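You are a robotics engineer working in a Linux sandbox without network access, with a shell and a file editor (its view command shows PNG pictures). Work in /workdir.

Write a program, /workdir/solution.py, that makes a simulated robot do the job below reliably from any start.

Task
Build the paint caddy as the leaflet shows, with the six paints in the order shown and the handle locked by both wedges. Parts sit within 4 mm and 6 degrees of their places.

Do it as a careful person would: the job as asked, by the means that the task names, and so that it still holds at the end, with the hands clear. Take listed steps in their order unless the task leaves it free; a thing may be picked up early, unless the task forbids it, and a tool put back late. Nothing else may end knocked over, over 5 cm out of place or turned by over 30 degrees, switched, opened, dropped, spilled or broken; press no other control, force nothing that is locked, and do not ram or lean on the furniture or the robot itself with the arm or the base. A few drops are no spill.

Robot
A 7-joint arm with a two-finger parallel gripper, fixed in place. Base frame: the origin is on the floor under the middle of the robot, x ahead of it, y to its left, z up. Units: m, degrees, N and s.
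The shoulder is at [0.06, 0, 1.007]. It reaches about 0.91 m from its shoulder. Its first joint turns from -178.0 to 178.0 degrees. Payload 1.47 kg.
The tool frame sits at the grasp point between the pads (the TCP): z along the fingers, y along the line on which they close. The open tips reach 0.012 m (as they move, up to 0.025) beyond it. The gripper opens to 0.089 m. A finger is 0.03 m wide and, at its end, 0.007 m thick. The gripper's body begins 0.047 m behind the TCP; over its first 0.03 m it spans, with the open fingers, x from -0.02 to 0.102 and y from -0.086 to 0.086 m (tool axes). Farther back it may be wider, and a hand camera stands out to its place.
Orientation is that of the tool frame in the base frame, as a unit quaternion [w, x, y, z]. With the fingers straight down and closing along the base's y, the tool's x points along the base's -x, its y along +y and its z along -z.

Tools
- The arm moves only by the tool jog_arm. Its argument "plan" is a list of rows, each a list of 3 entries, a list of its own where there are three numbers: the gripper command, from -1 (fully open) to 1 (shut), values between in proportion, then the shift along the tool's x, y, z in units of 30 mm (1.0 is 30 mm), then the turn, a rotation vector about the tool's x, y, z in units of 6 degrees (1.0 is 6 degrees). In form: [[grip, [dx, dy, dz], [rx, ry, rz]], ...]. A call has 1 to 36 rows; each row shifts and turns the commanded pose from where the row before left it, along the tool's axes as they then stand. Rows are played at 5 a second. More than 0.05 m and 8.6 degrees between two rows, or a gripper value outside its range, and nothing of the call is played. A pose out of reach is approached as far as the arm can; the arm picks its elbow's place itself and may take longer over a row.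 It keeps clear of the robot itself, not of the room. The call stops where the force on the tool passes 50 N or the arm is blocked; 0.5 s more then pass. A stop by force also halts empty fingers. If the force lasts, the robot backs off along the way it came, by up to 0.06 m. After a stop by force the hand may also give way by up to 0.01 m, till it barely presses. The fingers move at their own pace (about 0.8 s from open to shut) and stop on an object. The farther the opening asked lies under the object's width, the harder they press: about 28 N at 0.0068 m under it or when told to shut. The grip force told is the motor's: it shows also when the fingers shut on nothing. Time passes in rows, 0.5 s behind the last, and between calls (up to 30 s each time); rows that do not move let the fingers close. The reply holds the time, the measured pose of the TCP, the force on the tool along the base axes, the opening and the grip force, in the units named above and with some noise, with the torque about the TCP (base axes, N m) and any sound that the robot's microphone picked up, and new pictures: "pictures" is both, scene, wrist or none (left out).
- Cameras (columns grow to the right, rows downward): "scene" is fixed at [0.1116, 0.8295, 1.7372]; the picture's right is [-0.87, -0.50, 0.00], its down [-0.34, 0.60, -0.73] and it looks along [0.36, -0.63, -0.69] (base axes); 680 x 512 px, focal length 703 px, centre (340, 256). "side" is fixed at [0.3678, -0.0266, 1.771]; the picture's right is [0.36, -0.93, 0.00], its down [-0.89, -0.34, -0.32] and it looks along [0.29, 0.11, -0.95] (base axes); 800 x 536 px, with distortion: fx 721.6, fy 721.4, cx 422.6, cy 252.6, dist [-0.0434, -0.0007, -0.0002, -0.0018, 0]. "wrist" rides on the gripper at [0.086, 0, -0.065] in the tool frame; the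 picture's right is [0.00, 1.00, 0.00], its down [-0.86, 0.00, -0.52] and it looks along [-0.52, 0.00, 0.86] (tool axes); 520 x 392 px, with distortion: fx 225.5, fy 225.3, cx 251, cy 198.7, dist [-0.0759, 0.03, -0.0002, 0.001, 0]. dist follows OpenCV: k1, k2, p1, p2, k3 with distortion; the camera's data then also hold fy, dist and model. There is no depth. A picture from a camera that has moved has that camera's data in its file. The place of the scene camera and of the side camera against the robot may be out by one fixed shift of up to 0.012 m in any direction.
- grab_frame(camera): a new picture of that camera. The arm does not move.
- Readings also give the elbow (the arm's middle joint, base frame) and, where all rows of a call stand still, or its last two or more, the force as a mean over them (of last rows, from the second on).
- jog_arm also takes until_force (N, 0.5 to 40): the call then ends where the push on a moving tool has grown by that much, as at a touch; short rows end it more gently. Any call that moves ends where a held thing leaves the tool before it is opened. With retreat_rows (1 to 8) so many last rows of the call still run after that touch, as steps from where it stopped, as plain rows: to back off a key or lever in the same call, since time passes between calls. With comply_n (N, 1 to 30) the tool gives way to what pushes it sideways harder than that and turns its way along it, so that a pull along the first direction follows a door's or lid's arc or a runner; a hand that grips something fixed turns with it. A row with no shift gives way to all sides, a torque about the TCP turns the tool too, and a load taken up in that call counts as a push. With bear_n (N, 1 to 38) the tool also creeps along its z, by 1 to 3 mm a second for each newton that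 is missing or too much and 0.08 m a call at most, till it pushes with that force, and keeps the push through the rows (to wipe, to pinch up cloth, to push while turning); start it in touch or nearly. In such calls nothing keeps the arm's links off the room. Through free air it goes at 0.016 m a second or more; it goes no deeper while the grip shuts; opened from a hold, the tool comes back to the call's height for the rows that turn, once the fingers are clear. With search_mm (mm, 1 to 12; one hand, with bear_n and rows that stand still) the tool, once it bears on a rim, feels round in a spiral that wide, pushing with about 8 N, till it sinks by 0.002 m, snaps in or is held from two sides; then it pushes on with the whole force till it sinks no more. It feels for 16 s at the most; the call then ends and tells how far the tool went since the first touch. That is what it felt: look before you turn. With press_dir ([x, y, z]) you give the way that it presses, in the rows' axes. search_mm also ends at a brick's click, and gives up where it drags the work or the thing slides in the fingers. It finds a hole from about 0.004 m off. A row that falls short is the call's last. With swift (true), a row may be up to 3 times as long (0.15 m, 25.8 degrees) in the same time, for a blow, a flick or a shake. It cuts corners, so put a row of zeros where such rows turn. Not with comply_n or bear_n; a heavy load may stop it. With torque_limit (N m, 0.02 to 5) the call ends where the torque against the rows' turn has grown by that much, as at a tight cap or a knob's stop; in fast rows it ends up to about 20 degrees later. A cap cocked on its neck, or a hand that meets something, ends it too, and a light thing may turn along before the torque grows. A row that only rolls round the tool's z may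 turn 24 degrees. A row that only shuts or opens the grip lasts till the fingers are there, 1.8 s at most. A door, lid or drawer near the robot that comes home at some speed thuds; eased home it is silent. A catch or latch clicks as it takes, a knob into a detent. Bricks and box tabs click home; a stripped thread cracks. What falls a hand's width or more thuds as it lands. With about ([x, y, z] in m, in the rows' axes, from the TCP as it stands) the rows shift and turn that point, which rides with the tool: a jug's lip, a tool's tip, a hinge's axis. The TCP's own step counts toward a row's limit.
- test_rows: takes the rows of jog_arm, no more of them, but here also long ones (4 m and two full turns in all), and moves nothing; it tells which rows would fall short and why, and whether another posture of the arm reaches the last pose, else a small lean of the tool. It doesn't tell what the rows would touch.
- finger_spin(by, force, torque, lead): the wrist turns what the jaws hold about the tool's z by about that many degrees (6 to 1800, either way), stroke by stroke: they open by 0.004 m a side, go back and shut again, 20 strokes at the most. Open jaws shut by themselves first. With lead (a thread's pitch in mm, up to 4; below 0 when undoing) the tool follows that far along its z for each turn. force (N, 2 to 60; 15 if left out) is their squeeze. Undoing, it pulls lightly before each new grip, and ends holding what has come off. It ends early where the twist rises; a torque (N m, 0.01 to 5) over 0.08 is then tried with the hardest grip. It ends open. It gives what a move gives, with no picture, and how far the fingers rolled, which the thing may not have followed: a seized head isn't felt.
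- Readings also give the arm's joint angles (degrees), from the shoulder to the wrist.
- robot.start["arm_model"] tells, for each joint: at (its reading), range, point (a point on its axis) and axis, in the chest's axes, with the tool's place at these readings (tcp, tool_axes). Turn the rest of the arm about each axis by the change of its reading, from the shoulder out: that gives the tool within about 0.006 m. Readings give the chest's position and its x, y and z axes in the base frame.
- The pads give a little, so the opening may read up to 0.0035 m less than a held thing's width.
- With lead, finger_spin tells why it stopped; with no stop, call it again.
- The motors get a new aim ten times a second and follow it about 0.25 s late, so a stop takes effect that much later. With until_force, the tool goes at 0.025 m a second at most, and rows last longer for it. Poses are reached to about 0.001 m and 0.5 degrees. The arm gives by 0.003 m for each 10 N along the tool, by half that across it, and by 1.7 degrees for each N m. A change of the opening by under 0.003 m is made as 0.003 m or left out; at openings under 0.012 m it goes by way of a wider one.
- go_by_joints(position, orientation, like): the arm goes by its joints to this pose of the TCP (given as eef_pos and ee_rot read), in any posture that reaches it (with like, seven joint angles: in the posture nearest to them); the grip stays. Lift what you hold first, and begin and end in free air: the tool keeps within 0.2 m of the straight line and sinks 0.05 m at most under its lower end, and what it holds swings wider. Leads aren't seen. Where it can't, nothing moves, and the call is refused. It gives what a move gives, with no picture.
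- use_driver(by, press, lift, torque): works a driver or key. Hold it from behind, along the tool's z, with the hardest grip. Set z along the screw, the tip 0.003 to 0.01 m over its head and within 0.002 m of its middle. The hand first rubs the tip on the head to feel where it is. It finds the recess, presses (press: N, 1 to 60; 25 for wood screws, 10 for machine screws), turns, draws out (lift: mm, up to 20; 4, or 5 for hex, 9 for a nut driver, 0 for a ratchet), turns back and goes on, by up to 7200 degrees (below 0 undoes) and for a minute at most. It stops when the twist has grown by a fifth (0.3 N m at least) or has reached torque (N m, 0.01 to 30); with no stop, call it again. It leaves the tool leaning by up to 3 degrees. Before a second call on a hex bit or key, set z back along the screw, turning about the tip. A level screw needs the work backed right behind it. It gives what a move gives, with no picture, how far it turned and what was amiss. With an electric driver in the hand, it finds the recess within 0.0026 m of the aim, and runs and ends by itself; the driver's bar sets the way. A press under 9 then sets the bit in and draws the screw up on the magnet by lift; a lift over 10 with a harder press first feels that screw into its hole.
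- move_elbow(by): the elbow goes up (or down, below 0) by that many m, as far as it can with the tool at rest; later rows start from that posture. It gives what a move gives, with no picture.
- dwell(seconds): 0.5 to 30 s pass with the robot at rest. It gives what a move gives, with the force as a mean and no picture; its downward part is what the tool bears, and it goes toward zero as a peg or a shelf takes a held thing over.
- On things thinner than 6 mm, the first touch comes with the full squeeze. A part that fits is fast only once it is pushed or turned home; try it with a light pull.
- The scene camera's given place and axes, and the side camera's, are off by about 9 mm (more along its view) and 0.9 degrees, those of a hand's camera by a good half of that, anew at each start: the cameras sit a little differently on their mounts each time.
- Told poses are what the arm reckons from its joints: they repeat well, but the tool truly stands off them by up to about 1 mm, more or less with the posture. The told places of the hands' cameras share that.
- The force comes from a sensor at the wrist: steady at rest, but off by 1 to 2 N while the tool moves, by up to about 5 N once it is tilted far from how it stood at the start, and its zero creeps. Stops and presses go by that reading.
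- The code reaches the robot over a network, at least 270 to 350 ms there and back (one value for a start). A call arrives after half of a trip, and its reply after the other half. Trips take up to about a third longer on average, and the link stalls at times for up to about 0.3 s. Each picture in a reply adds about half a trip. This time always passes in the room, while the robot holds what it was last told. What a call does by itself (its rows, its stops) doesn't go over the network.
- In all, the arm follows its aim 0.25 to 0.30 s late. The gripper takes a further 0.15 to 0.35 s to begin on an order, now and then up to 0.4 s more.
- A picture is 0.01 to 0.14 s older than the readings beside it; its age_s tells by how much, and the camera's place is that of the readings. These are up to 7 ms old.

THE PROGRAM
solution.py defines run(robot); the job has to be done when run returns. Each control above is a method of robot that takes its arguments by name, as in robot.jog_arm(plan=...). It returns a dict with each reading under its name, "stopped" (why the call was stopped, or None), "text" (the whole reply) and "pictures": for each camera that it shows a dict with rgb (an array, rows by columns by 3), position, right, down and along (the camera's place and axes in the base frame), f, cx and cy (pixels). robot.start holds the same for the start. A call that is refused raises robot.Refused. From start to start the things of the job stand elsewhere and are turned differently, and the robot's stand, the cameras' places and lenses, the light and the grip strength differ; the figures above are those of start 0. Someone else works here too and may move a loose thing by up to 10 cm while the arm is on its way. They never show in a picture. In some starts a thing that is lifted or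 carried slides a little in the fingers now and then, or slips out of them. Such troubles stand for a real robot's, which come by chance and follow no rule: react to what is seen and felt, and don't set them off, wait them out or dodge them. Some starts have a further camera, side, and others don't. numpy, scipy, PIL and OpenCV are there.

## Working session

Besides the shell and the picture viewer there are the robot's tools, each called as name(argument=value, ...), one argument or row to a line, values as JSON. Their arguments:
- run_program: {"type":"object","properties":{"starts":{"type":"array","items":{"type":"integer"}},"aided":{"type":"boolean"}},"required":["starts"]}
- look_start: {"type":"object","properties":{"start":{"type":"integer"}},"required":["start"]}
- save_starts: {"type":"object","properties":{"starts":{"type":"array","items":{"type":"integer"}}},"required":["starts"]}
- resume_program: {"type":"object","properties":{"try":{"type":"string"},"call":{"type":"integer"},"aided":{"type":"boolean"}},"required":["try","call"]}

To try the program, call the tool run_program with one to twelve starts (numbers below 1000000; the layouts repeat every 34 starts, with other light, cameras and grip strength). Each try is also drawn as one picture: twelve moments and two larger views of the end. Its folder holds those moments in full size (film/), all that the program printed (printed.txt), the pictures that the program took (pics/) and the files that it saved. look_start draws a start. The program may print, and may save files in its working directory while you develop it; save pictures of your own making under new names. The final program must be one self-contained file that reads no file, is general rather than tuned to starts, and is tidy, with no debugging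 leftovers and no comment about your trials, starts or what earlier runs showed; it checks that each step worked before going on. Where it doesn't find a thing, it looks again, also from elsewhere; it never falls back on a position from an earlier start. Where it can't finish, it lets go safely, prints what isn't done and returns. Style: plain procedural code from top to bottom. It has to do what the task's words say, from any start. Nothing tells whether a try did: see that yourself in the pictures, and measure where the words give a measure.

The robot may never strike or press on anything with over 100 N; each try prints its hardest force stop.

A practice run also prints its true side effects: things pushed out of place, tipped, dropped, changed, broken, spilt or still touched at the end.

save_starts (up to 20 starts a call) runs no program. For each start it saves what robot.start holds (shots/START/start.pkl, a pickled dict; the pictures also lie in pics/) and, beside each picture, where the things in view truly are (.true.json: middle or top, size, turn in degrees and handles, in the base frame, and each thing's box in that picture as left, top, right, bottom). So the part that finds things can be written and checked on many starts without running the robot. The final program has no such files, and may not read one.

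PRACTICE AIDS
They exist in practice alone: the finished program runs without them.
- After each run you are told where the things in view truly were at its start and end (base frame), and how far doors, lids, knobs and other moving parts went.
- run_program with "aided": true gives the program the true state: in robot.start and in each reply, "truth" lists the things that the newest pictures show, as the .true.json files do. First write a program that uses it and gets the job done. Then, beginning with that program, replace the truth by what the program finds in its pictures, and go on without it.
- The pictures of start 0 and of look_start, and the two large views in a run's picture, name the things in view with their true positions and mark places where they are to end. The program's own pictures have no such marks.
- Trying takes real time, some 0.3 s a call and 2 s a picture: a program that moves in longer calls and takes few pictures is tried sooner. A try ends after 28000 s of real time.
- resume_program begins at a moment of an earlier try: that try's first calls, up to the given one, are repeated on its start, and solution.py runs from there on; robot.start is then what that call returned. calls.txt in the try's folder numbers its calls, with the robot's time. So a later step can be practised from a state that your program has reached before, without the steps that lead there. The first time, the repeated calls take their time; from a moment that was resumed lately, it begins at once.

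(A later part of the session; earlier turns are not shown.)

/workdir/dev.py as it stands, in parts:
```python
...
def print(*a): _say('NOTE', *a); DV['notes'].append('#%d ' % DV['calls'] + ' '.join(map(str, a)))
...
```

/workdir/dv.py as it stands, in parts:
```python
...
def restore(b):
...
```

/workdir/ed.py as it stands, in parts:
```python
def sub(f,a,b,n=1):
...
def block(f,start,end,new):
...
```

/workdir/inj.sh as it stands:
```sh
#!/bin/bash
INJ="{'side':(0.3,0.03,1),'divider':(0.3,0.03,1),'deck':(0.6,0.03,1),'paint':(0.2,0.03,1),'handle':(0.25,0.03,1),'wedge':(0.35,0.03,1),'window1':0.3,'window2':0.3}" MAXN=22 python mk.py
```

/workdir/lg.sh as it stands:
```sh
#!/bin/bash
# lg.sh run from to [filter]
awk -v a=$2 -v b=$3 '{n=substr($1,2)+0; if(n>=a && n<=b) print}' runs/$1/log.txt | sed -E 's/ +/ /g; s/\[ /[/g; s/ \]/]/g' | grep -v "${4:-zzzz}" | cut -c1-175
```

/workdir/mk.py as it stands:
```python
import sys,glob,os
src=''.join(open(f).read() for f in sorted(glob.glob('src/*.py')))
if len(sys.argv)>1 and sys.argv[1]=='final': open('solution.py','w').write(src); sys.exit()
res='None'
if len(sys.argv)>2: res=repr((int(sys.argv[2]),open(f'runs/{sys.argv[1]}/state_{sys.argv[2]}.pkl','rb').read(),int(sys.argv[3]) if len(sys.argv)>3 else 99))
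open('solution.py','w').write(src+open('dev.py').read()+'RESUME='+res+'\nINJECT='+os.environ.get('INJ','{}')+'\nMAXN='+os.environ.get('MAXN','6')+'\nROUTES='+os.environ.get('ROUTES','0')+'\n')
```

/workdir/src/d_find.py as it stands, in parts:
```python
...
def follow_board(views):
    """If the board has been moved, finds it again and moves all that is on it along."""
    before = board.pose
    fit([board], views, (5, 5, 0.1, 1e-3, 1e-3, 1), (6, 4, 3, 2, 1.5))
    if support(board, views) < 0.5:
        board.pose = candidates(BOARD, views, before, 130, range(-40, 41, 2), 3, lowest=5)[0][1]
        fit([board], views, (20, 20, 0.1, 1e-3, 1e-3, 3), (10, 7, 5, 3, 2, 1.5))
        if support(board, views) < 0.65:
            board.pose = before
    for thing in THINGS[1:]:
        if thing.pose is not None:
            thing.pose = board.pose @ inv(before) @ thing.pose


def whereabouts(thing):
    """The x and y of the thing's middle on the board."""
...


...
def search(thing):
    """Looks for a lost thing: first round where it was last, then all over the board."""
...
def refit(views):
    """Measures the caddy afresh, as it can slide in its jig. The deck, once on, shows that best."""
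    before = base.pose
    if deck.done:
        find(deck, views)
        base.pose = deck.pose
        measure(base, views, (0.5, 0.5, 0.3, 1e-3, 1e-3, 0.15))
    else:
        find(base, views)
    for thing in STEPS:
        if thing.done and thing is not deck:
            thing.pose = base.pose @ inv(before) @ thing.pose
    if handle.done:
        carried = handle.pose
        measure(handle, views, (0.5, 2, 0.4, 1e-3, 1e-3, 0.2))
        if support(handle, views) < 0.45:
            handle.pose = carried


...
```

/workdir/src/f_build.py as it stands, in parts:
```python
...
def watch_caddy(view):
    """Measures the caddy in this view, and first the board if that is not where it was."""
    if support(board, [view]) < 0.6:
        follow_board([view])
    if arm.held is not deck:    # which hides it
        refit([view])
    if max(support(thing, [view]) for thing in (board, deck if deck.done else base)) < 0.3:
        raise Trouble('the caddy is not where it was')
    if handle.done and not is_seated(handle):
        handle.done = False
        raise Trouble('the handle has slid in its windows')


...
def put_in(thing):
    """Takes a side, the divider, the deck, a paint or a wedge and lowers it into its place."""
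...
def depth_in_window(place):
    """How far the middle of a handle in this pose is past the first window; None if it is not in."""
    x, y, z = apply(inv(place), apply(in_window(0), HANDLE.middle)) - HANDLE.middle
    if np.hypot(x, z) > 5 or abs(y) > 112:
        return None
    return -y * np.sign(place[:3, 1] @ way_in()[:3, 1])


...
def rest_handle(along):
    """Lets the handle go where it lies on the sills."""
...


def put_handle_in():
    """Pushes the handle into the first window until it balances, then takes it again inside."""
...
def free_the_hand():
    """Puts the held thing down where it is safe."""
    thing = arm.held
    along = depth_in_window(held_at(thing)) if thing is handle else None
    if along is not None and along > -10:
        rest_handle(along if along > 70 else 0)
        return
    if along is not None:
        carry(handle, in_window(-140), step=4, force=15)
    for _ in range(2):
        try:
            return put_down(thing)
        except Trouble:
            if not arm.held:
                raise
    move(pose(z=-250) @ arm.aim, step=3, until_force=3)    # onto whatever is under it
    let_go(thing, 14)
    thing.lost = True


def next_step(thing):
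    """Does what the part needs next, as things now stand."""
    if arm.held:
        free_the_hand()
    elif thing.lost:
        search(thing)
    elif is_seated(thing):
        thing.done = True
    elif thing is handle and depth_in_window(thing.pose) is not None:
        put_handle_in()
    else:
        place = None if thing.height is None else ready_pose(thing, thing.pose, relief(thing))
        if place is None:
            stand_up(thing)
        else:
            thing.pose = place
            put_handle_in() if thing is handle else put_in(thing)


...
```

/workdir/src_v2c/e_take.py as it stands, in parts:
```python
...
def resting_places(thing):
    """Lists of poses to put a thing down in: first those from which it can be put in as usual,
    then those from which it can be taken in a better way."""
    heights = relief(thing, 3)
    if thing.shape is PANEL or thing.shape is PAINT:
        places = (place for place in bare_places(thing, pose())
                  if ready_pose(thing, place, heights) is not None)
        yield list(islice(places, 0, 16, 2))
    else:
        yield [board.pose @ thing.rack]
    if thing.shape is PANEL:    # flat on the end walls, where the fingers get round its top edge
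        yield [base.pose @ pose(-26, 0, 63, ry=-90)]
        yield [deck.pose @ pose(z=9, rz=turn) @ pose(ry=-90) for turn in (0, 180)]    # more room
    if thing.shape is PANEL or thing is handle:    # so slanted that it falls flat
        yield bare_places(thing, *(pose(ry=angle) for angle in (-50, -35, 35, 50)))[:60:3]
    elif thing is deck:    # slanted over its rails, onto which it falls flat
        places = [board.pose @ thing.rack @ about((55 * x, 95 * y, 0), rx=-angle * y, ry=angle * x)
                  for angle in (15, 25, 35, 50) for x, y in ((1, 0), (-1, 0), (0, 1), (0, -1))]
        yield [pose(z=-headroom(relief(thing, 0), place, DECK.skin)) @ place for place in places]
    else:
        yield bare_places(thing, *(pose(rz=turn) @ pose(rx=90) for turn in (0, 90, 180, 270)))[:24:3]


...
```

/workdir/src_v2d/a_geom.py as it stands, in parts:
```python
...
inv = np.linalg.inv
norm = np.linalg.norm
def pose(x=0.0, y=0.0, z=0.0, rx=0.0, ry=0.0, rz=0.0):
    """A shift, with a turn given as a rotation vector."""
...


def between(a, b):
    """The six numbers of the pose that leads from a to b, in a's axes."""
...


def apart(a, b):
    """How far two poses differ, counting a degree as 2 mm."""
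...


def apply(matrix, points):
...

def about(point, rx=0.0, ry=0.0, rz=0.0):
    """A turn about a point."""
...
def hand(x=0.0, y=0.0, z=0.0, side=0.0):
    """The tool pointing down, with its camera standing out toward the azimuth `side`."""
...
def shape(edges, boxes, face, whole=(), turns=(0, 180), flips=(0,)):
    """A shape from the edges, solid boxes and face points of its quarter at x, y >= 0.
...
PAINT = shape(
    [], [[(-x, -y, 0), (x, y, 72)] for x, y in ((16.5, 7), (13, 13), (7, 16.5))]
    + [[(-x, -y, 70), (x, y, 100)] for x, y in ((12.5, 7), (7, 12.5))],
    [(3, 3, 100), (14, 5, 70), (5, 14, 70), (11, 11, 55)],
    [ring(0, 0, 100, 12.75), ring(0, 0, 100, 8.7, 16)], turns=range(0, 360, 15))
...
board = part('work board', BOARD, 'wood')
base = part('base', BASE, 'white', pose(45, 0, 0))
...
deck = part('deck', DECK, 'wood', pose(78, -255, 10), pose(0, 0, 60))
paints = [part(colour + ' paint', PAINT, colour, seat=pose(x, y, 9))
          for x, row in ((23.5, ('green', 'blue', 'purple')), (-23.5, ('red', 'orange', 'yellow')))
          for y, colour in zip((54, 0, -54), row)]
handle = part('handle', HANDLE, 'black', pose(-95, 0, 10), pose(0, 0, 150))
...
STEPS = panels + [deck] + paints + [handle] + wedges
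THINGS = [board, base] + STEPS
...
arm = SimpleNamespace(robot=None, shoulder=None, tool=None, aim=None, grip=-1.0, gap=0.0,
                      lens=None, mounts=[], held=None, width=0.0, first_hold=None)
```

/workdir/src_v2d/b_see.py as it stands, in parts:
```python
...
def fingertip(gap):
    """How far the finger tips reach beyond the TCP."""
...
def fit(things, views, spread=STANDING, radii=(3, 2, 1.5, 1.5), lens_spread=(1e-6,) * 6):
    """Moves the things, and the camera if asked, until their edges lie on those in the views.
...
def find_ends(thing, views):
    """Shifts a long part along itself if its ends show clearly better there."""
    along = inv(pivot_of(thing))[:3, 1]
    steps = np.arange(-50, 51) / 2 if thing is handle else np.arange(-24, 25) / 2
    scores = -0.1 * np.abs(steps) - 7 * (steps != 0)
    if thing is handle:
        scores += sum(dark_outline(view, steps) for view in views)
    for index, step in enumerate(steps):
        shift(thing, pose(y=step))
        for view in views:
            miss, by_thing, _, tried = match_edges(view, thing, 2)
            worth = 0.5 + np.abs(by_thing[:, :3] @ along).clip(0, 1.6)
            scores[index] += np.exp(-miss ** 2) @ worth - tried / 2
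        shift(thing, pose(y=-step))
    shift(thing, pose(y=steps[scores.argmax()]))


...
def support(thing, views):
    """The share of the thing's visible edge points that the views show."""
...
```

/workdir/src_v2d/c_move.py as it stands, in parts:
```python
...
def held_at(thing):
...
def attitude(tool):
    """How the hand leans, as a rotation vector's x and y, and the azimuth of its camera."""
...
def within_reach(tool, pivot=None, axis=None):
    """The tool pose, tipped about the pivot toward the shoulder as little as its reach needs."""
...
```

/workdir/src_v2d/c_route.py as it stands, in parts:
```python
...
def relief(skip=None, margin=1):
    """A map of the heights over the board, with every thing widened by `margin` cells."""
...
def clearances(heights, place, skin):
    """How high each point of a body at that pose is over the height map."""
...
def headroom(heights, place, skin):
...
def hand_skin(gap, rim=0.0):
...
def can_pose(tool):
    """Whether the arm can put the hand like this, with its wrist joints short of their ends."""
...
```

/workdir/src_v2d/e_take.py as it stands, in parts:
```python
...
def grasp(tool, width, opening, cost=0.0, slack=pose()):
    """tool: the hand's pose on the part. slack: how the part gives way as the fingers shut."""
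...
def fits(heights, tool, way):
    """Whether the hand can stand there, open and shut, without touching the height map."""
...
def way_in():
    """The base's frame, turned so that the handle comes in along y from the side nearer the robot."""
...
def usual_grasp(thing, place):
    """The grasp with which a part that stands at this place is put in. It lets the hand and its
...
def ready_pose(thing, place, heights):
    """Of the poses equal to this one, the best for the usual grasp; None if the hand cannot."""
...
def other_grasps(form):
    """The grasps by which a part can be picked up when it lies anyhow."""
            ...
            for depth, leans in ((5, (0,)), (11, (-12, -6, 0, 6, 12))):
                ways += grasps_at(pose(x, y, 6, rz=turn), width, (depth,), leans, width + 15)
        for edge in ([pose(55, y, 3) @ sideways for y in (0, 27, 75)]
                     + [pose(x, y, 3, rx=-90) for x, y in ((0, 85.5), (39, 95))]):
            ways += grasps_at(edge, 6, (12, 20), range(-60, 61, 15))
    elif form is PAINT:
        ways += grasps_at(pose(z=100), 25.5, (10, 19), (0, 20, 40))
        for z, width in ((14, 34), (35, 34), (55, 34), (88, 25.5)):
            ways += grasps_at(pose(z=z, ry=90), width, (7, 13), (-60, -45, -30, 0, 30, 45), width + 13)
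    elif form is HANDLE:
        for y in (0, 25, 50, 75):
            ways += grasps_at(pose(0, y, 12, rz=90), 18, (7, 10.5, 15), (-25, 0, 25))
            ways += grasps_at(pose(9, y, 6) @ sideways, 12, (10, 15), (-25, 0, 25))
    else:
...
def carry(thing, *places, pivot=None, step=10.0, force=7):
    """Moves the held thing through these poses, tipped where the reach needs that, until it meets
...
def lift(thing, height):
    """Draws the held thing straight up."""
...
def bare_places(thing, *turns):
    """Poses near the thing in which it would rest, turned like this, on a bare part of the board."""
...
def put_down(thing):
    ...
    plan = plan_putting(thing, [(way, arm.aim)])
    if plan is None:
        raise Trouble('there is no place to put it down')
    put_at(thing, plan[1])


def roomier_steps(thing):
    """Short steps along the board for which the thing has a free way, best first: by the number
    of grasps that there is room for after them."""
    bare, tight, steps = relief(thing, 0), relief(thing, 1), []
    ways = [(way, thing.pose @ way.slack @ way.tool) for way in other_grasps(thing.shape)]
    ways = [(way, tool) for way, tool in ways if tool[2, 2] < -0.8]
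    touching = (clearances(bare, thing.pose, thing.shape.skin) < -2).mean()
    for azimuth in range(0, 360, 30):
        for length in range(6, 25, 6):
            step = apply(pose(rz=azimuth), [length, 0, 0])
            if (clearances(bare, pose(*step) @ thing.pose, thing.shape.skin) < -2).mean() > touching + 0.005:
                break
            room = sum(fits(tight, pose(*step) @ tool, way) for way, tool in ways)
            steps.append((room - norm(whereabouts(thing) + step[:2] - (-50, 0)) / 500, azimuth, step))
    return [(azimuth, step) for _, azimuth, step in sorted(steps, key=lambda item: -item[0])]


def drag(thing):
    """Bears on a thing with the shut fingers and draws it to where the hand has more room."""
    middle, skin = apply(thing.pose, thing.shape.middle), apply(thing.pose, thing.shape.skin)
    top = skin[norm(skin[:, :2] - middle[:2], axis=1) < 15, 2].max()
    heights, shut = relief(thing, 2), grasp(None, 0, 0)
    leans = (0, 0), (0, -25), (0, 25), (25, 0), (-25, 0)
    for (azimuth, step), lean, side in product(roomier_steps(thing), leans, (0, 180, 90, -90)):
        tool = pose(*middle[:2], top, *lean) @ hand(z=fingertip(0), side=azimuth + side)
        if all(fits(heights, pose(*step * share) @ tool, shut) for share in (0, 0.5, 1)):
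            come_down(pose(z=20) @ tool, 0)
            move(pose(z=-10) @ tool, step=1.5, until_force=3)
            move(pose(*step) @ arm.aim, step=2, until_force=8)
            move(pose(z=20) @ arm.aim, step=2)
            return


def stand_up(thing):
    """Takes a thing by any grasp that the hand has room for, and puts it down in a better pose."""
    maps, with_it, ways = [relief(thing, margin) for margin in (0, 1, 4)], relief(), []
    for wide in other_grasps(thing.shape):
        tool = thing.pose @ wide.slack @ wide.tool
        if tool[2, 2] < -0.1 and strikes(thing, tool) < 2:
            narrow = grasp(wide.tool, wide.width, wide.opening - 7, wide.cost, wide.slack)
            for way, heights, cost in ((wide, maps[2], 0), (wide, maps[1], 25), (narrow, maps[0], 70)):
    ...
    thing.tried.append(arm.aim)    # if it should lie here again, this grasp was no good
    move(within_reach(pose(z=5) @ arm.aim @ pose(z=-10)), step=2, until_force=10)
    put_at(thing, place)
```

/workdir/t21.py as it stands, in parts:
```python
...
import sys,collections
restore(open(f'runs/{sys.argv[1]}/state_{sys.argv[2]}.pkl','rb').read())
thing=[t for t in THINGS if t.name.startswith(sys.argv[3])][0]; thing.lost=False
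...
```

View /workdir/pics/a.png

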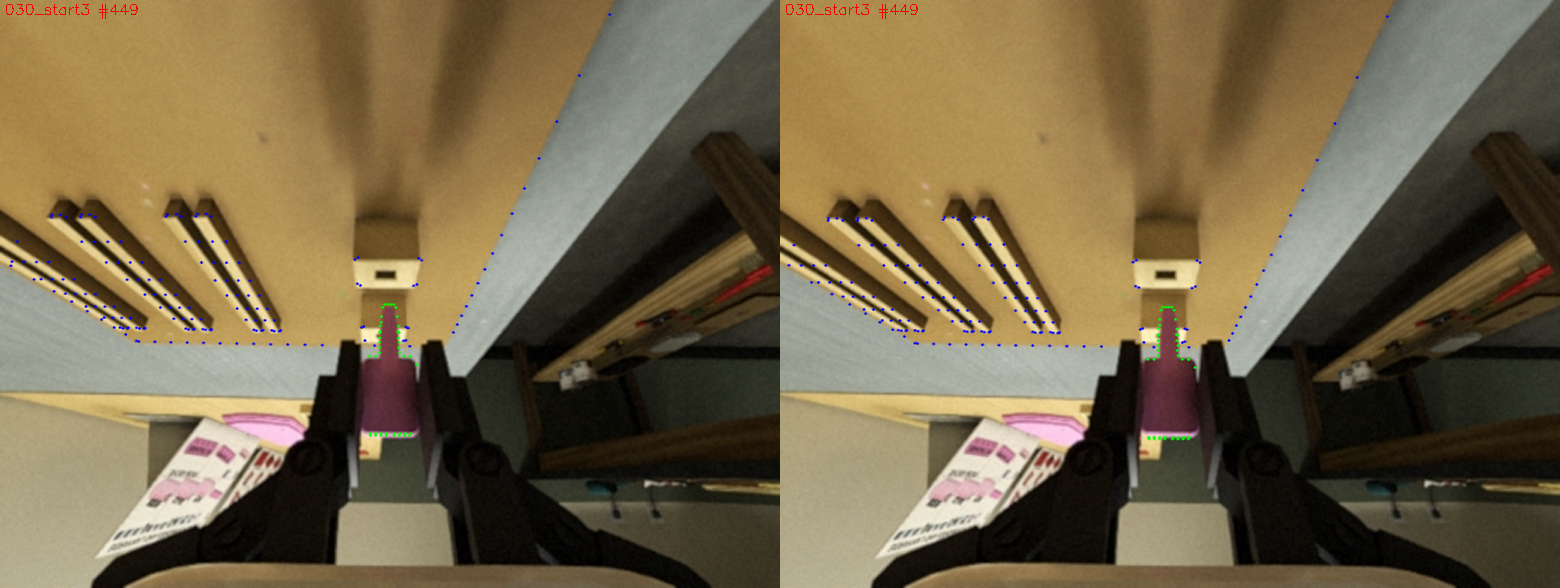

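```bash
cd /workdir && cat > e1.py <<'E'
from ed import *
sub('d_find.py','''    fit([board], views, (5, 5, 0.1, 1e-3, 1e-3, 1), (6, 4, 3, 2, 1.5))''','''    fit([board], views, (5, 5, 0.7, 1e-3, 1e-3, 1), (6, 4, 3, 2, 1.5))''')
sub('f_build.py','''    if support(board, [view]) < 0.6:
        follow_board([view])
    if arm.held is not deck:    # which hides it
        refit([view])
    if max(support(thing, [view]) for thing in (board, deck if deck.done else base)) < 0.3:
''','''    before = base.pose
    if support(board, [view]) < 0.6:
        follow_board([view])
    if arm.held is not deck:    # which hides it
        refit([view])
    shown = max(support(thing, [view]) for thing in (board, deck if deck.done else base))
    if shown < 0.3 or apart(before, base.pose) > 15:
''')
sub('f_build.py','''    if np.hypot(x, z) > 5 or abs(y) > 112:
        return None
    return -y * np.sign(place[:3, 1] @ way_in()[:3, 1])
''','''    along = -y * np.sign(place[:3, 1] @ way_in()[:3, 1])
    return along if np.hypot(x, z) < 5 and -112 < along < 200 else None
''')
sub('f_build.py','''        rest_handle(along if along > 70 else 0)
        return
''','''        rest_handle(along if along > 70 else 0)
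        handle.lost = True
        return
''')
sub('e_take.py','''(7, 13), (-60, -45, -30, 0, 30, 45), width + 13)''','''(7, 13), range(-60, 46, 15), width + 13)''')
block('e_take.py','def roomier_steps(thing):','def stand_up','''def roomier_steps(thing):
    """Steps along the board for which the thing has a free way, best first: by the number of
    grasps that there is room for after them."""
    bare, tight, steps = relief(thing, 0), relief(thing, 1), []
    ways = [(way, thing.pose @ way.slack @ way.tool) for way in other_grasps(thing.shape)]
    ways = [(way, tool) for way, tool in ways if tool[2, 2] < -0.8]

    def buried(step):
        return (clearances(bare, pose(*step) @ thing.pose, thing.shape.skin) < -2).mean()

    own = np.degrees(np.angle(thing.pose[:2, 2 if thing.shape is PAINT else 1] @ [1, 1j]))
    for azimuth in np.r_[0:360:30, own, own + 180]:
        for length in range(6, 91, 6):
            step = apply(pose(rz=azimuth), [length, 0, 0])
            if buried(step) > buried([0]) + 0.005 or norm(rolling(thing, step)) > 13:
                break
            if length < 20 or length % 18 == 0:
                room = sum(fits(tight, pose(*step) @ tool, way) for way, tool in ways)
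                astray = norm(whereabouts(thing) + step[:2] - (-50, 0)) / 500
                steps.append((room ** 0.5 - length / 100 - astray, azimuth, step))
    return [(azimuth, step) for _, azimuth, step in sorted(steps, key=lambda item: -item[0])]


def rolling(thing, step):
    """The part of a step that a thing makes by rolling; the finger on it has to go that much more."""
    axis = thing.pose[:3, 2]
    return step - axis * (step @ axis) if thing.shape is PAINT else 0 * step


def drag(thing):
    """Bears on a thing with the shut fingers and draws it to where the hand has more room."""
    middle, skin = apply(thing.pose, thing.shape.middle), apply(thing.pose, thing.shape.skin)
    top = skin[norm(skin[:, :2] - middle[:2], axis=1) < 15, 2].max()
    heights, shut = relief(thing, 2), grasp(None, 0, 0)
    leans = [(0, 0)] + [(a * x, a * y) for a in (12, 25) for x, y in ((0, -1), (0, 1), (1, 0), (-1, 0))]
    for (azimuth, step), lean, side in product(roomier_steps(thing), leans, (0, 180, 90, -90)):
        tool = pose(*middle[:2], top, *lean) @ hand(z=fingertip(0), side=azimuth + side)
        stroke = step + rolling(thing, step)
        if all(fits(heights, pose(*stroke * share) @ tool, shut) for share in np.linspace(0, 1, 5)):
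            come_down(pose(z=20) @ tool, 0)
            move(pose(z=-10) @ tool, step=1.5, until_force=3)
            move(arm.aim, arm.aim, pose(*stroke) @ arm.aim, step=3, bear_n=4)
            arm.aim = arm.tool
            move(pose(z=20) @ arm.aim, step=2)
            thing.pose = pose(*step) @ thing.pose
            return


''')
sub('e_take.py','''    move(within_reach(pose(z=5) @ arm.aim @ pose(z=-10)), step=2, until_force=10)
    put_at(thing, place)
''','''    if thing is deck:
        square_deck()
    move(within_reach(pose(z=5) @ arm.aim @ pose(z=-10)), step=2, until_force=10)
    put_at(thing, place)
''')
sub('e_take.py','''def stand_up(thing):''','''def square_deck():
    """A deck that has fallen with a notch round a post binds on it. Turns it square to the post."""
    place = inv(base.pose) @ held_at(deck)
    across = place[:3, 0] * np.sign(place[0, 0])
    for x, y, z in apply(place, [(0, -90, 3), (0, 90, 3)]):
        if abs(x) < 6 and 75 < abs(y) < 105 and 66 < z < 178 and across[0] > 0.9:
            turn = np.degrees(np.cross(across, [1, 0, 0]))
            carry(deck, base.pose @ about((x, y, z), *turn) @ place, step=2)
            lift(deck, 185 - z)


def stand_up(thing):''')
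E
PYTHONPATH=. python e1.py && cat > t10.py <<'E'
import dv
from dv import *
import sys
# t10 run call name : plan the stand-up from a saved state
restore(open(f'runs/{sys.argv[1]}/state_{sys.argv[2]}.pkl','rb').read())
t=[t for t in THINGS if t.name.startswith(sys.argv[3])][0]
def take(thing,w): print('TAKE',between(np.eye(4),w.tool),w.width,w.opening,attitude(thing.pose@w.slack@w.tool))
def move(*a,**k): print("MOVE",between(base.pose,a[-1])[:3])
def come_down(t,g): print("DOWN",between(base.pose,t)[:3],attitude(t)); arm.aim=t
def put_at(t,p): print('PUT',between(base.pose,p))
dv.take,dv.move,dv.come_down,dv.put_at,dv.square_deck=take,move,come_down,put_at,lambda:0
t0=time.time()
try: stand_up(t)
except Trouble as e: print(e)
print(time.time()-t0)
E
python t10.py 030_start25 579 orange; python t10.py 030_start21 200 green; python t10.py 030_start31 73 front
```

```text
DOWN [-128.29   -4.38   80.17] [ -0.     0.   -82.64]
MOVE [-128.29   -4.39   50.17]
MOVE [-116.71  -93.66   78.82]
MOVE [-113.84   44.98  269.66]
there is no room to take it
5.775476932525635
there is no room to take it
2.727386713027954
DOWN [-94.47   0.16  52.94] [ 0.   -0.   90.28]
MOVE [-94.46   0.16  22.94]
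MOVE [-94.9   90.15  52.94]
MOVE [-112.36   45.71  270.28]
there is no room to take it
4.95734167098999
```

```bash
cd /workdir && cat t11.py; cat > t27.py <<'E'
from dv import *
restore(open(f'runs/030_start21/state_200.pkl','rb').read())
t=paints[0]
m=relief(t,0); wi=relief()
print([ (p.name,whereabouts(p)) for p in paints])
for w in other_grasps(PAINT):
    tool=t.pose@w.slack@w.tool
    if tool[2,2]<-0.3 and abs(w.tool[0,1]*0+tool[2,1])<0.14:
        c=can_pose(tool); h=[headroom(m,tool,hand_skin(round(g))) for g in (w.opening-7,w.width)]
        if c or min(h)>-3: print(between(board.pose,tool)[:3],attitude(tool).round(),w.width,c,np.round(h,1))
print(roomier_steps(t)[:6])
E
python t27.py | awk 'NR<2 || NR%2==0' | cut -c1-200 | head -70
```

```text
from dv import *
import sys,collections
restore(open(f'runs/{sys.argv[1]}/state_{sys.argv[2]}.pkl','rb').read())
thing=[t for t in THINGS if t.name.startswith(sys.argv[3])][0]; thing.lost=False
tight, roomy, with_it, ways = relief(thing, 1), relief(thing, 4), relief(), []
n=0;why=collections.Counter()
for way in other_grasps(thing.shape):
    tool = thing.pose @ way.slack @ way.tool
    if tool[2,2]<-0.1:
        n+=1
        a,b=fits(tight, tool, way), fits(with_it, tool @ pose(z=-45), way)
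        why[(way.width,'pose',bool(can_pose(tool)),'tight',bool(a),'back',bool(b))]+=1
        if a and b: ways.append((way,tool))
print(n,len(ways)); print(*sorted(why.items()),sep='\n')
for w,t in ways[:6]: print(between(np.eye(4),w.tool), w.width, attitude(t))
[('green paint', array([  -9.7 , -295.17])), ('blue paint', array([ -34.81, -185.21])), ('purple paint', array([-104.75, -255.15])), ('red paint', array([ -34.79, -325.21])), ('orange paint', array([-
[ -45.25 -290.5    34.84] [   1.    0. -188.] 34 True [-89.  -89.4]
[ -45.89 -290.45   38.05] [ -1. -14.  -8.] 34 True [-86.  -83.6]
[ -51.03 -289.76   38.87] [ -5. -44.  -8.] 34 True [-88.2 -88.6]
[ -45.29 -290.4    28.84] [ 1.  0. -8.] 34 True [-95.  -95.4]
[ -47.63 -290.14   33.42] [ -3. -29.  -8.] 34 True [-92.1 -92.6]
[ -24.45 -293.38   34.66] [   1.    0. -188.] 34 True [-89.1 -89.6]
[ -25.09 -293.34   37.87] [ -1. -14.  -8.] 34 True [-89.  -88.7]
[ -30.22 -292.64   38.69] [ -5. -44.  -8.] 34 True [-89.2 -89.5]
[ -24.49 -293.28   28.66] [ 1.  0. -8.] 34 True [-95.1 -95.6]
[ -26.83 -293.03   33.24] [ -3. -29.  -8.] 34 True [-95.1 -93.6]
[  -5.28 -296.08   37.69] [ -1. -14.  -8.] 34 True [-73.4 -74. ]
[ -10.41 -295.38   38.52] [ -5. -44.  -8.] 34 True [-75.3 -75.7]
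[  -7.02 -295.77   33.07] [ -3. -29.  -8.] 34 True [-78.1 -78.5]
[  34.21 -301.57   38.47] [   7.   45. -187.] 25.5 False [5.8 5.6]
[  30.69 -301.09   39.16] [   5.   30. -188.] 25.5 False [3.9 3.6]
[  28.86 -300.82   37.86] [   3.   15. -188.] 25.5 False [0.9 0.5]
[  28.05 -300.66   34.69] [   1.    0. -188.] 25.5 False [0.8 0.5]
[  27.28 -300.6    37.88] [ -1. -14.  -8.] 25.5 True [-9.3 -9.3]
[  21.94 -299.87   38.58] [ -5. -44.  -8.] 25.5 True [-49.4 -49.4]
[  30.65 -300.99   33.16] [ 5. 30. -8.] 25.5 False [-2.1 -2.4]
[  25.43 -300.27   33.2 ] [ -3. -29.  -8.] 25.5 True [-41.3 -41.3]
[(np.float64(0.0), array([6., 0., 0.])), (np.float64(-7.8187124830684045), array([ 5.94, -0.82,  0.  ])), (np.float64(0.0), array([54.,  0.,  0.])), (np.float64(-7.8187124830684045), array([53.5 , -7.
```

```bash
cd /workdir && cat > e1.py <<'E'
from ed import *
sub('e_take.py','''def square_deck():''','''def move_neighbour(thing):
    """Puts the nearest standing paint farther from the thing. Tells whether there was one."""
    def distance(place):
        return norm(place[:2, 3] - apply(thing.pose, thing.shape.middle)[:2])

    for other in sorted(paints, key=lambda paint: distance(paint.pose)):
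        if other is thing or other.height != 0 or distance(other.pose) > 115:
            continue
        start, heights = ready_pose(other, other.pose, relief(other)), relief(other, 3)
        places = (ready_pose(other, place, heights) for place in bare_places(other, pose())
                  if distance(place) > 170)
        place = next((place for place in places if place is not None), None)
        if start is not None and place is not None:
            other.pose = start
            take(other, usual_grasp(other, start))
            put_at(other, place)
            return True
    return False


def square_deck():''')
sub('e_take.py','''    if plan is None:
        drag(thing)
''','''    if plan is None:
        if move_neighbour(thing):
            return
        drag(thing)
''')
sub('f_build.py','''    if arm.held:
        free_the_hand()
    elif thing.lost:
        search(thing)
    elif is_seated''','''    lost = [other for other in STEPS if other.lost]
    if arm.held:
        free_the_hand()
    elif lost:
        search(lost[0])
    elif is_seated''')
sub('d_find.py','''    for thing in STEPS:
        if thing.lost:
            search(thing)

''','''
''')
sub('f_build.py','''            put_handle_in() if thing is handle else put_in(thing)
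''','''            if thing is handle:
                put_handle_in()
            else:
                put_in(thing)
''')
E
PYTHONPATH=. python e1.py && tail -12 src/d_find.py && python t10.py 030_start21 200 green; python t10.py 029_start21 537 '' 2>&1 | tail -1; MAXN=22 python mk.py 030_start21 200 1
```

```text
            bottles.append((bottle.pose, colour_of(bottle, views)[0]))
    gaps = np.array([[hue_gap(hue, paint.colour) for _, hue in bottles] for paint in paints])
    for row, column in zip(*linear_sum_assignment(gaps)):
        if gaps[row, column] < 40:
            paints[row].pose = bottles[column][0]
    for thing in STEPS:
        if thing.pose is None:
            thing.pose, thing.lost = board.pose.copy(), True
        elif not is_seen(thing, views, 0.45):
            thing.lost = True


TAKE [   0.      0.    104.    127.28 -127.28   -0.  ] 25.5 46 [ -0.     0.   -89.93]
PUT [ -90.99 -124.87    0.14   -0.     -0.     -0.18]
1.7164292335510254
AttributeError: 'types.SimpleNamespace' object has no attribute 'twins'
```

resume_program(
  try="030_start21",
  call=200,
  aided=true,
)

```text
start 21: the program ran to its end; ended at 827 s after 102 calls; force stops 0; side effects: none; picture: runs/031_start21/film.png
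truly, at the start (base frame, m): caddy side middle [0.697, 0.215, 0.774], turned -90.0 degrees; caddy side middle [0.752, 0.215, 0.774], turned -90.0 degrees; caddy divider middle [0.807, 0.215, 0.774], turned -90.0 degrees; bottle deck middle [0.775, -0.295, 0.762], turned -90.0 degrees; sealed red paint middle [0.662, -0.365, 0.799], turned -82.0 degrees; sealed orange paint middle [0.592, -0.225, 0.799], turned -104.0 degrees; sealed yellow paint middle [0.662, -0.295, 0.799], turned -70.0 degrees; sealed green paint middle [0.592, -0.365, 0.799], turned -95.0 degrees; sealed blue paint middle [0.662, -0.225, 0.799], turned -78.0 degrees; sealed purple paint middle [0.592, -0.295, 0.799], turned -108.0 degrees; caddy handle middle [0.602, -0.04, 0.765], turned -90.0 degrees; handle wedge middle [0.607, 0.175, 0.778], turned -90.0 degrees; handle wedge middle [0.607, 0.25, 0.778], turned -90.0 degrees
truly, at the end (base frame, m): caddy side middle [0.695, -0.042, 0.783], turned -90.0 degrees; caddy side middle [0.789, -0.042, 0.783], turned -90.0 degrees; caddy divider middle [0.743, -0.041, 0.783], turned -90.0 degrees; bottle deck middle [0.743, -0.04, 0.812], turned -90.0 degrees; sealed red paint middle [0.653, -0.166, 0.799], turned -81.0 degrees; sealed orange paint middle [0.592, -0.225, 0.799], turned -104.0 degrees; sealed yellow paint middle [0.662, -0.294, 0.799], turned -71.0 degrees; sealed green paint middle [0.767, 0.014, 0.808], turned -127.0 degrees; sealed blue paint middle [0.662, -0.225, 0.799], turned -78.0 degrees; sealed purple paint middle [0.592, -0.295, 0.799], turned -108.0 degrees; caddy handle middle [0.602, -0.04, 0.765], turned -90.0 degrees; handle wedge middle [0.607, 0.175, 0.778], turned -90.0 degrees; handle wedge middle [0.607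, 0.25, 0.778], turned -90.0 degrees; caddy base middle [0.742, -0.041, 0.836], turned -90.0 degrees; paint caddy work board middle [0.697, -0.04, 0.757], turned -90.0 degrees; paint caddy leaflet middle [1.042, -0.173, 0.873], turned -77.0 degrees

left: ['blue paint', 'purple paint', 'red paint', 'orange paint', 'yellow paint', 'handle', 'left wedge', 'right wedge']
```

```bash
cd /workdir && MAXN=22 python mk.py 030_start31 73 1
```

```text
(no output)
```

resume_program(
  try="030_start31",
  call=73,
  aided=true,
)

```text
start 31: the program ran to its end; ended at 599 s after 141 calls; force stops 0; side effects: none; picture: runs/032_start31/film.png
truly, at the start (base frame, m): caddy side middle [0.547, 0.415, 0.774], turned -90.0 degrees; caddy side middle [0.602, 0.415, 0.774], turned -90.0 degrees; caddy divider middle [0.657, 0.415, 0.774], turned -90.0 degrees; bottle deck middle [0.625, -0.095, 0.762], turned -90.0 degrees; sealed red paint middle [0.512, -0.165, 0.799], turned -82.0 degrees; sealed orange paint middle [0.442, -0.025, 0.799], turned -104.0 degrees; sealed yellow paint middle [0.512, -0.095, 0.799], turned -70.0 degrees; sealed green paint middle [0.442, -0.165, 0.799], turned -95.0 degrees; sealed blue paint middle [0.512, -0.025, 0.799], turned -78.0 degrees; sealed purple paint middle [0.442, -0.095, 0.799], turned -108.0 degrees; caddy handle middle [0.452, 0.16, 0.765], turned -90.0 degrees; handle wedge middle [0.457, 0.375, 0.778], turned -90.0 degrees; handle wedge middle [0.457, 0.45, 0.778], turned -90.0 degrees; caddy base middle [0.592, 0.16, 0.836], turned -90.0 degrees; paint caddy work board middle [0.547, 0.16, 0.757], turned -90.0 degrees
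truly, at the end (base frame, m): caddy side middle [0.546, 0.159, 0.783], turned -90.0 degrees; caddy side middle [0.602, 0.415, 0.774], turned -90.0 degrees; caddy divider middle [0.657, 0.415, 0.774], turned -90.0 degrees; bottle deck middle [0.625, -0.095, 0.762], turned -90.0 degrees; sealed red paint middle [0.512, -0.165, 0.799], turned -82.0 degrees; sealed orange paint middle [0.442, -0.025, 0.799], turned -104.0 degrees; sealed yellow paint middle [0.512, -0.095, 0.799], turned -70.0 degrees; sealed green paint middle [0.442, -0.165, 0.799], turned -95.0 degrees; sealed blue paint middle [0.512, -0.025, 0.799], turned -78.0 degrees; sealed purple paint middle [0.442, -0.095, 0.799], turned -108.0 degrees; caddy handle middle [0.452, 0.16, 0.765], turned -90.0 degrees; handle wedge middle [0.457, 0.375, 0.778], turned -90.0 degrees; handle wedge middle [0.457, 0.45, 0.778], turned -90.0 degrees; caddy base middle [0.592, 0.16, 0.836], turned -90.0 degrees; paint caddy work board middle [0.547, 0.16, 0.757], turned -90.0 degrees; paint caddy leaflet middle [0.902, 0.227, 0.873], turned -110.0 degrees
#92 front side: there is no room to take it; #121 front side: it slipped out of the fingers; #171 front side: the arm was stopped on its way
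left: ['back side', 'divider', 'deck', 'green paint', 'blue paint', 'purple paint', 'red paint', 'orange paint', 'yellow paint', 'handle', 'left wedge', 'right wedge']
```

```bash
cd /workdir && ./lg.sh 032_start31 0 999 'fit ' | cut -c1-170 | head -60; MAXN=22 python mk.py 030_start25 579 1
```

```text
#73 t0 ===== front side
#73 t0 --- step
#76 t191 truth caddy side [-93.94 0.12 3.78] -90.0 90
#76 t191 truth caddy side [10.04 255.13 25.8] -90.0 0
#76 t191 truth caddy divider [65.04 255.13 25.8] -90.0 0
#76 t191 truth bottle deck [33.08 -254.87 13.78] -90.0 0
#76 t191 truth sealed red paint [-79.92 -324.88 50.76] -82.0 0
#76 t191 truth sealed orange paint [-149.93 -184.88 50.77] -104.0 0
#76 t191 truth sealed yellow paint [-79.92 -254.88 50.77] -70.0 0
#76 t191 truth sealed green paint [-149.92 -324.88 50.76] -95.0 0
#76 t191 truth sealed blue paint [-79.93 -184.88 50.77] -78.0 0
#76 t191 truth sealed purple paint [-149.92 -254.88 50.76] -108.0 0
#76 t191 truth caddy handle [-139.94 0.12 16.77] -90.0 0
#76 t191 truth handle wedge [-134.95 215.12 29.78] -90.0 0
#76 t191 truth handle wedge [-134.96 290.12 29.79] -90.0 0
#76 t191 truth caddy base [0.06 0.13 87.78] -90.0 0
#76 t191 truth paint caddy work board [-44.94 0.13 8.78] -90.0 0
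#80 t199 truth paint caddy leaflet [310.05 67.15 124.81] -110.0 0
#86 t210 SPOT front side True 8s sup 0.87
#86 t210 SETTLED mid [-94.56 0.16 4.18] rot [0.04 -89.08 0.33] slant 89 height None
#86 t210 --- step
#86 t210 DRAG front side
#88 t228 shut 0.0 22.2 [-0.1, -0.3, -0.1]
#90 t235 move STOP [-94.57 0.42 30.68 -0. -0.01 90.18] err [0.26 -0.01 -0.02 0. -0. 0.06] F [0.0, -0.2, 0.3] [0.02, 0.02, 0.01]
#92 t245 NOTE front side: there is no room to take it
#92 t245 --- step
#97 t256 truth caddy side [-92.79 76.02 3.68] -91.0 90
#107 t277 SPOT front side True 9s sup 0.90
#107 t277 SETTLED mid [-93.37 75.65 3.76] rot [-1.11 -89.81 -1.12] slant 90 height None
#107 t277 --- step
#107 t277 TAKE front side tool [20.38 68. 25.1 -69.28 -69.28 69.28] w 50 64 slack 0.0 att [0. 0.19 88.59]
#113 t301 move ok [-91.99 143.37 22.87 -0.25 0.25 88.53] err [-0.36 -0.17 1.06 0.22 -0.22 0.1] F [0.1, 0.1, 0.0] [-0.03, 0.03, 0.02]
#116 t306 shut 50.8 27.3 [-0.2, -0.3, -0.1]
#117 t309 move ok [-68.86 74.35 18.22 -1.18 -90.49 -1.13] err [-0.33 -0.52 -0.22 -0.15 -0.21 0.1] F [-0.4, 0.0, -0.3] [0.0, -0.04, 0.01]
#117 t309 PUT front side [33.05 -255.07 18.64 -127.25 -0.05 -127.26] att [0.13 0. -89.94]
#121 t345 STOPPED stopped in row 9: the held thing left the tool; the commanded pose is now the measured one [5.6, 41.0, -26.8, 90.1, 21.7, 54.1, 61.3]
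#121 t345 NOTE front side: it slipped out of the fingers
#121 t345 --- step
#126 t354 truth caddy side [70.04 -256.96 19.77] 98.0 90
#136 t374 SPOT front side True 9s sup 0.90
#136 t374 SETTLED mid [69.75 -256.73 20.22] rot [-124.84 -8.7 -121.51] slant 92 height None
#136 t374 --- step
#136 t374 TAKE front side tool [20.38 -25. 25.1 69.28 -69.28 -69.28] w 50 64 slack 0.0 att [-0.21 1.54 98.03]
#142 t398 move ok [66.55 -232.16 39.03 0.39 -0.01 97.98] err [-0.11 0.01 1.11 -0.05 0.12 0.03] F [-0.1, -0.1, 0.1] [-0.02, -0.02, 0.02]
#145 t402 shut 50.8 28.1 [-0.4, -0.3, 0.2]
#146 t405 move ok [45.31 -260.3 35.63 -124.3 -8.67 -122.04] err [0.12 0.05 0.02 -0.32 -0.01 0.03] F [0.2, -0.3, -0.1] [0.02, 0.02, 0.0]
#146 t405 PUT front side [-26. 0. 63. -0. -90. 0.] att [0.01 0. -89.96]
#150 t442 move ok [-26.22 0.26 81.44 0.15 -90.09 0.03] err [-0.18 0.2 0.63 0.09 -0.07 -0.12] F [-0.2, -0.3, 0.1] [0.01, -0.03, 0.01]
#151 t446 move STOP [-25.62 0.66 64.04 0.15 -90.09 0.03] err [-0.58 -0.4 -0. 0.09 -0.07 -0.12] F [-0.6, 0.2, 1.4] [-0.05, -0.08, 0.0]
#153 t450 --- step
#158 t459 truth caddy side [-50.88 0.93 63.83] -90.0 90
#168 t478 SPOT front side True 9s sup 0.85
#168 t478 SETTLED mid [-50.62 0.97 63.24] rot [126.05 0.18 -127.76] slant 89 height None
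#168 t478 --- step
#168 t478 TAKE front side tool [0. 0. 59.04 127.28 127.28 0.] w 6 54.0 slack -20.0 att [0.43 -69.22 -89.34]
#171 t502 SHORT out of reach, approached as far as the arm can: row 7 (row 7: the arm would meet the robot's body; short by 0.015 m and 8.0 degrees)
#171 t502 move STOP [-146.41 0.28 153.16 35.32 -35.32 -84.13] err [-0. 0. 0. 0. -0. 0.] F [0.7, 0.0, 0.2] [-0.03, 0.1, 0.01]
#171 t502 NOTE front side: the arm was stopped on its way
#171 t502 --- step
#171 t502 TAKE front side tool [0. 0. 59.04 127.28 -127.28 -0.] w 6 54.0 slack -20.0 att [0.43 -69.22 90.66]
```

resume_program(
  try="030_start25",
  call=579,
  aided=true,
)

```text
start 25: the program ran to its end; ended at 1973 s after 113 calls; force stops 0; side effects: none; picture: runs/033_start25/film.png
truly, at the start (base frame, m): caddy side middle [0.597, 0.415, 0.774], turned -90.0 degrees; caddy side middle [0.652, 0.415, 0.774], turned -90.0 degrees; caddy divider middle [0.707, 0.415, 0.774], turned -90.0 degrees; bottle deck middle [0.675, -0.095, 0.762], turned -90.0 degrees; sealed red paint middle [0.562, -0.165, 0.799], turned -82.0 degrees; sealed orange paint middle [0.492, -0.025, 0.799], turned -104.0 degrees; sealed yellow paint middle [0.562, -0.095, 0.799], turned -70.0 degrees; sealed green paint middle [0.492, -0.165, 0.799], turned -95.0 degrees; sealed blue paint middle [0.562, -0.025, 0.799], turned -78.0 degrees; sealed purple paint middle [0.492, -0.095, 0.799], turned -108.0 degrees; caddy handle middle [0.502, 0.16, 0.765], turned -90.0 degrees; handle wedge middle [0.507, 0.375, 0.778], turned -90.0 degrees; handle wedge middle [0.507, 0.45, 0.778], turned -90.0 degrees
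truly, at the end (base frame, m): caddy side middle [0.595, 0.16, 0.783], turned -90.0 degrees; caddy side middle [0.689, 0.16, 0.783], turned -90.0 degrees; caddy divider middle [0.642, 0.16, 0.783], turned 90.0 degrees; bottle deck middle [0.642, 0.16, 0.812], turned -90.0 degrees; sealed red paint middle [0.619, 0.213, 0.808], turned -82.0 degrees; sealed orange paint middle [0.619, 0.161, 0.808], turned 90.0 degrees; sealed yellow paint middle [0.56, -0.1, 0.799], turned -71.0 degrees; sealed green paint middle [0.667, 0.213, 0.808], turned -77.0 degrees; sealed blue paint middle [0.666, 0.16, 0.808], turned -81.0 degrees; sealed purple paint middle [0.666, 0.106, 0.808], turned -108.0 degrees; caddy handle middle [0.486, 0.16, 0.765], turned -84.0 degrees; handle wedge middle [0.507, 0.375, 0.778], turned -90.0 degrees; handle wedge middle [0.507, 0.45, 0.778], turned -90.0 degrees; caddy base middle [0.642, 0.16, 0.836], turned -90.0 degrees; paint caddy work board middle [0.597, 0.16, 0.757], turned -90.0 degrees; paint caddy leaflet middle [0.967, 0.235, 0.873], turned -98.0 degrees
#598 orange paint: there is no room to take it; #619 orange paint: there is no room to take it; #640 orange paint: there is no room to take it
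left: ['yellow paint', 'handle', 'left wedge', 'right wedge']
```

```bash
cd /workdir && ./lg.sh 033_start25 0 999 'fit ' | cut -c1-170 | head -50
```

```text
#579 t0 ===== orange paint
#579 t0 --- step
#582 t1658 truth caddy side [-46.52 0.04 34.57] -90.0 0
#582 t1658 truth caddy side [47.48 0.08 34.57] -90.0 0
#582 t1658 truth caddy divider [0.48 0.06 34.57] 90.0 0
#582 t1658 truth bottle deck [0.48 0.07 63.57] -90.0 0
#582 t1658 truth sealed red paint [-22.54 53.06 59.55] -82.0 0
#582 t1658 truth sealed orange paint [-127.52 -5. 17.57] 7.0 90
#582 t1658 truth sealed yellow paint [-81.41 -259.97 50.64] -71.0 0
#582 t1658 truth sealed green paint [25.46 53.08 59.55] -77.0 0
#582 t1658 truth sealed blue paint [24.48 0.08 59.57] -81.0 0
#582 t1658 truth sealed purple paint [24.5 -53.92 59.58] -108.0 0
#582 t1658 truth caddy handle [-155.52 -0.01 16.57] -84.0 0
#582 t1658 truth handle wedge [-134.61 215. 29.51] -90.0 0
#582 t1658 truth handle wedge [-134.65 290. 29.49] -90.0 0
#582 t1658 truth caddy base [0.48 0.08 87.57] -90.0 0
#582 t1658 truth paint caddy work board [-44.52 0.04 8.57] -90.0 0
#588 t1670 truth paint caddy leaflet [325.45 75.23 124.54] -98.0 0
#592 t1677 SPOT orange paint True 7s sup 0.84
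#592 t1677 SETTLED mid [-128.16 -4.5 18.34] rot [74.66 -63.47 73.25] slant 89 height None
#592 t1677 --- step
#592 t1677 DRAG orange paint
#594 t1696 shut 0.0 19.6 [0.3, 1.2, 0.4]
#596 t1702 move STOP [-127.81 -4.69 59.15 -0.02 -0.11 0.11] err [0.35 0.2 -0.06 0. 0.11 0.] F [0.3, 1.1, 0.3] [-0.17, 0.04, -0.03]
#598 t1708 NOTE orange paint: there is no room to take it
#598 t1708 --- step
#613 t1736 SPOT orange paint True 7s sup 0.85
#613 t1736 SETTLED mid [-128.38 -4.33 18.4] rot [74.98 -63.2 72.76] slant 89 height None
#613 t1736 --- step
#613 t1736 DRAG orange paint
#615 t1757 shut 0.0 18.7 [0.4, 1.2, 0.0]
#617 t1764 move STOP [-127.98 -4.46 59.22 -0.01 0.24 -82.87] err [0.2 -0.38 -0.04 -0.15 -0.17 -0.13] F [0.4, 0.9, 0.8] [-0.14, 0.07, -0.03]
#619 t1774 NOTE orange paint: there is no room to take it
#619 t1774 --- step
#624 t1784 truth sealed orange paint [-121.78 -14.08 17.62] -1.0 90
#634 t1803 SPOT orange paint True 8s sup 0.89
#634 t1803 SETTLED mid [-121.48 -13.39 18.17] rot [65.72 -74.76 73.31] slant 90 height None
#634 t1803 --- step
#634 t1803 DRAG orange paint
#636 t1823 shut 0.0 18.0 [0.1, 0.7, 0.1]
#638 t1830 move STOP [-121.35 -13.8 58.76 0.1 0.12 -0.05] err [0.12 0.42 -0.04 0.11 -0.11 0.11] F [0.5, 1.2, 0.4] [-0.16, 0.07, 0.0]
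#640 t1836 NOTE orange paint: there is no room to take it
#640 t1836 --- step
#645 t1845 truth sealed orange paint [-110.85 -13.2 17.46] -1.0 90
#655 t1865 SPOT orange paint True 8s sup 0.80
#655 t1865 SETTLED mid [-110.65 -13.16 17.46] rot [65.94 -73.31 72.94] slant 90 height None
#655 t1865 --- step
#655 t1865 TAKE orange paint tool [15.39 0. 37.39 -0. -120. -0.] w 34 40 slack 0.0 att [29.71 -5.28 -89.23]
#661 t1890 move ok [-111.56 -0.14 32.23 27.82 19.25 -86.95] err [-0.01 -0.35 0.9 0.04 0.26 0.1] F [0.6, 0.5, 0.4] [-0.11, 0.1, 0.03]
#664 t1895 shut 34.5 24.7 [0.6, 0.7, 0.9]
```

```bash
cd /workdir && sed -i 's/buried(\[0\]) + 0.005/buried([0]) + 0.002/' src/e_take.py && python t10.py 030_start25 579 orange; python t10.py 030_start31 73 front; ./inj.sh
```

```text
DOWN [-128.29   -4.38   80.17] [-0.  0.  0.]
MOVE [-128.29   -4.39   50.17]
MOVE [-116.38   -3.62   80.16]
MOVE [-113.84   44.98  269.66]
there is no room to take it
4.002848148345947
DOWN [-94.47   0.16  52.94] [ 0.   -0.   90.28]
MOVE [-94.46   0.16  22.94]
MOVE [-94.9   90.15  52.94]
MOVE [-112.36   45.71  270.28]
there is no room to take it
3.933558464050293
```

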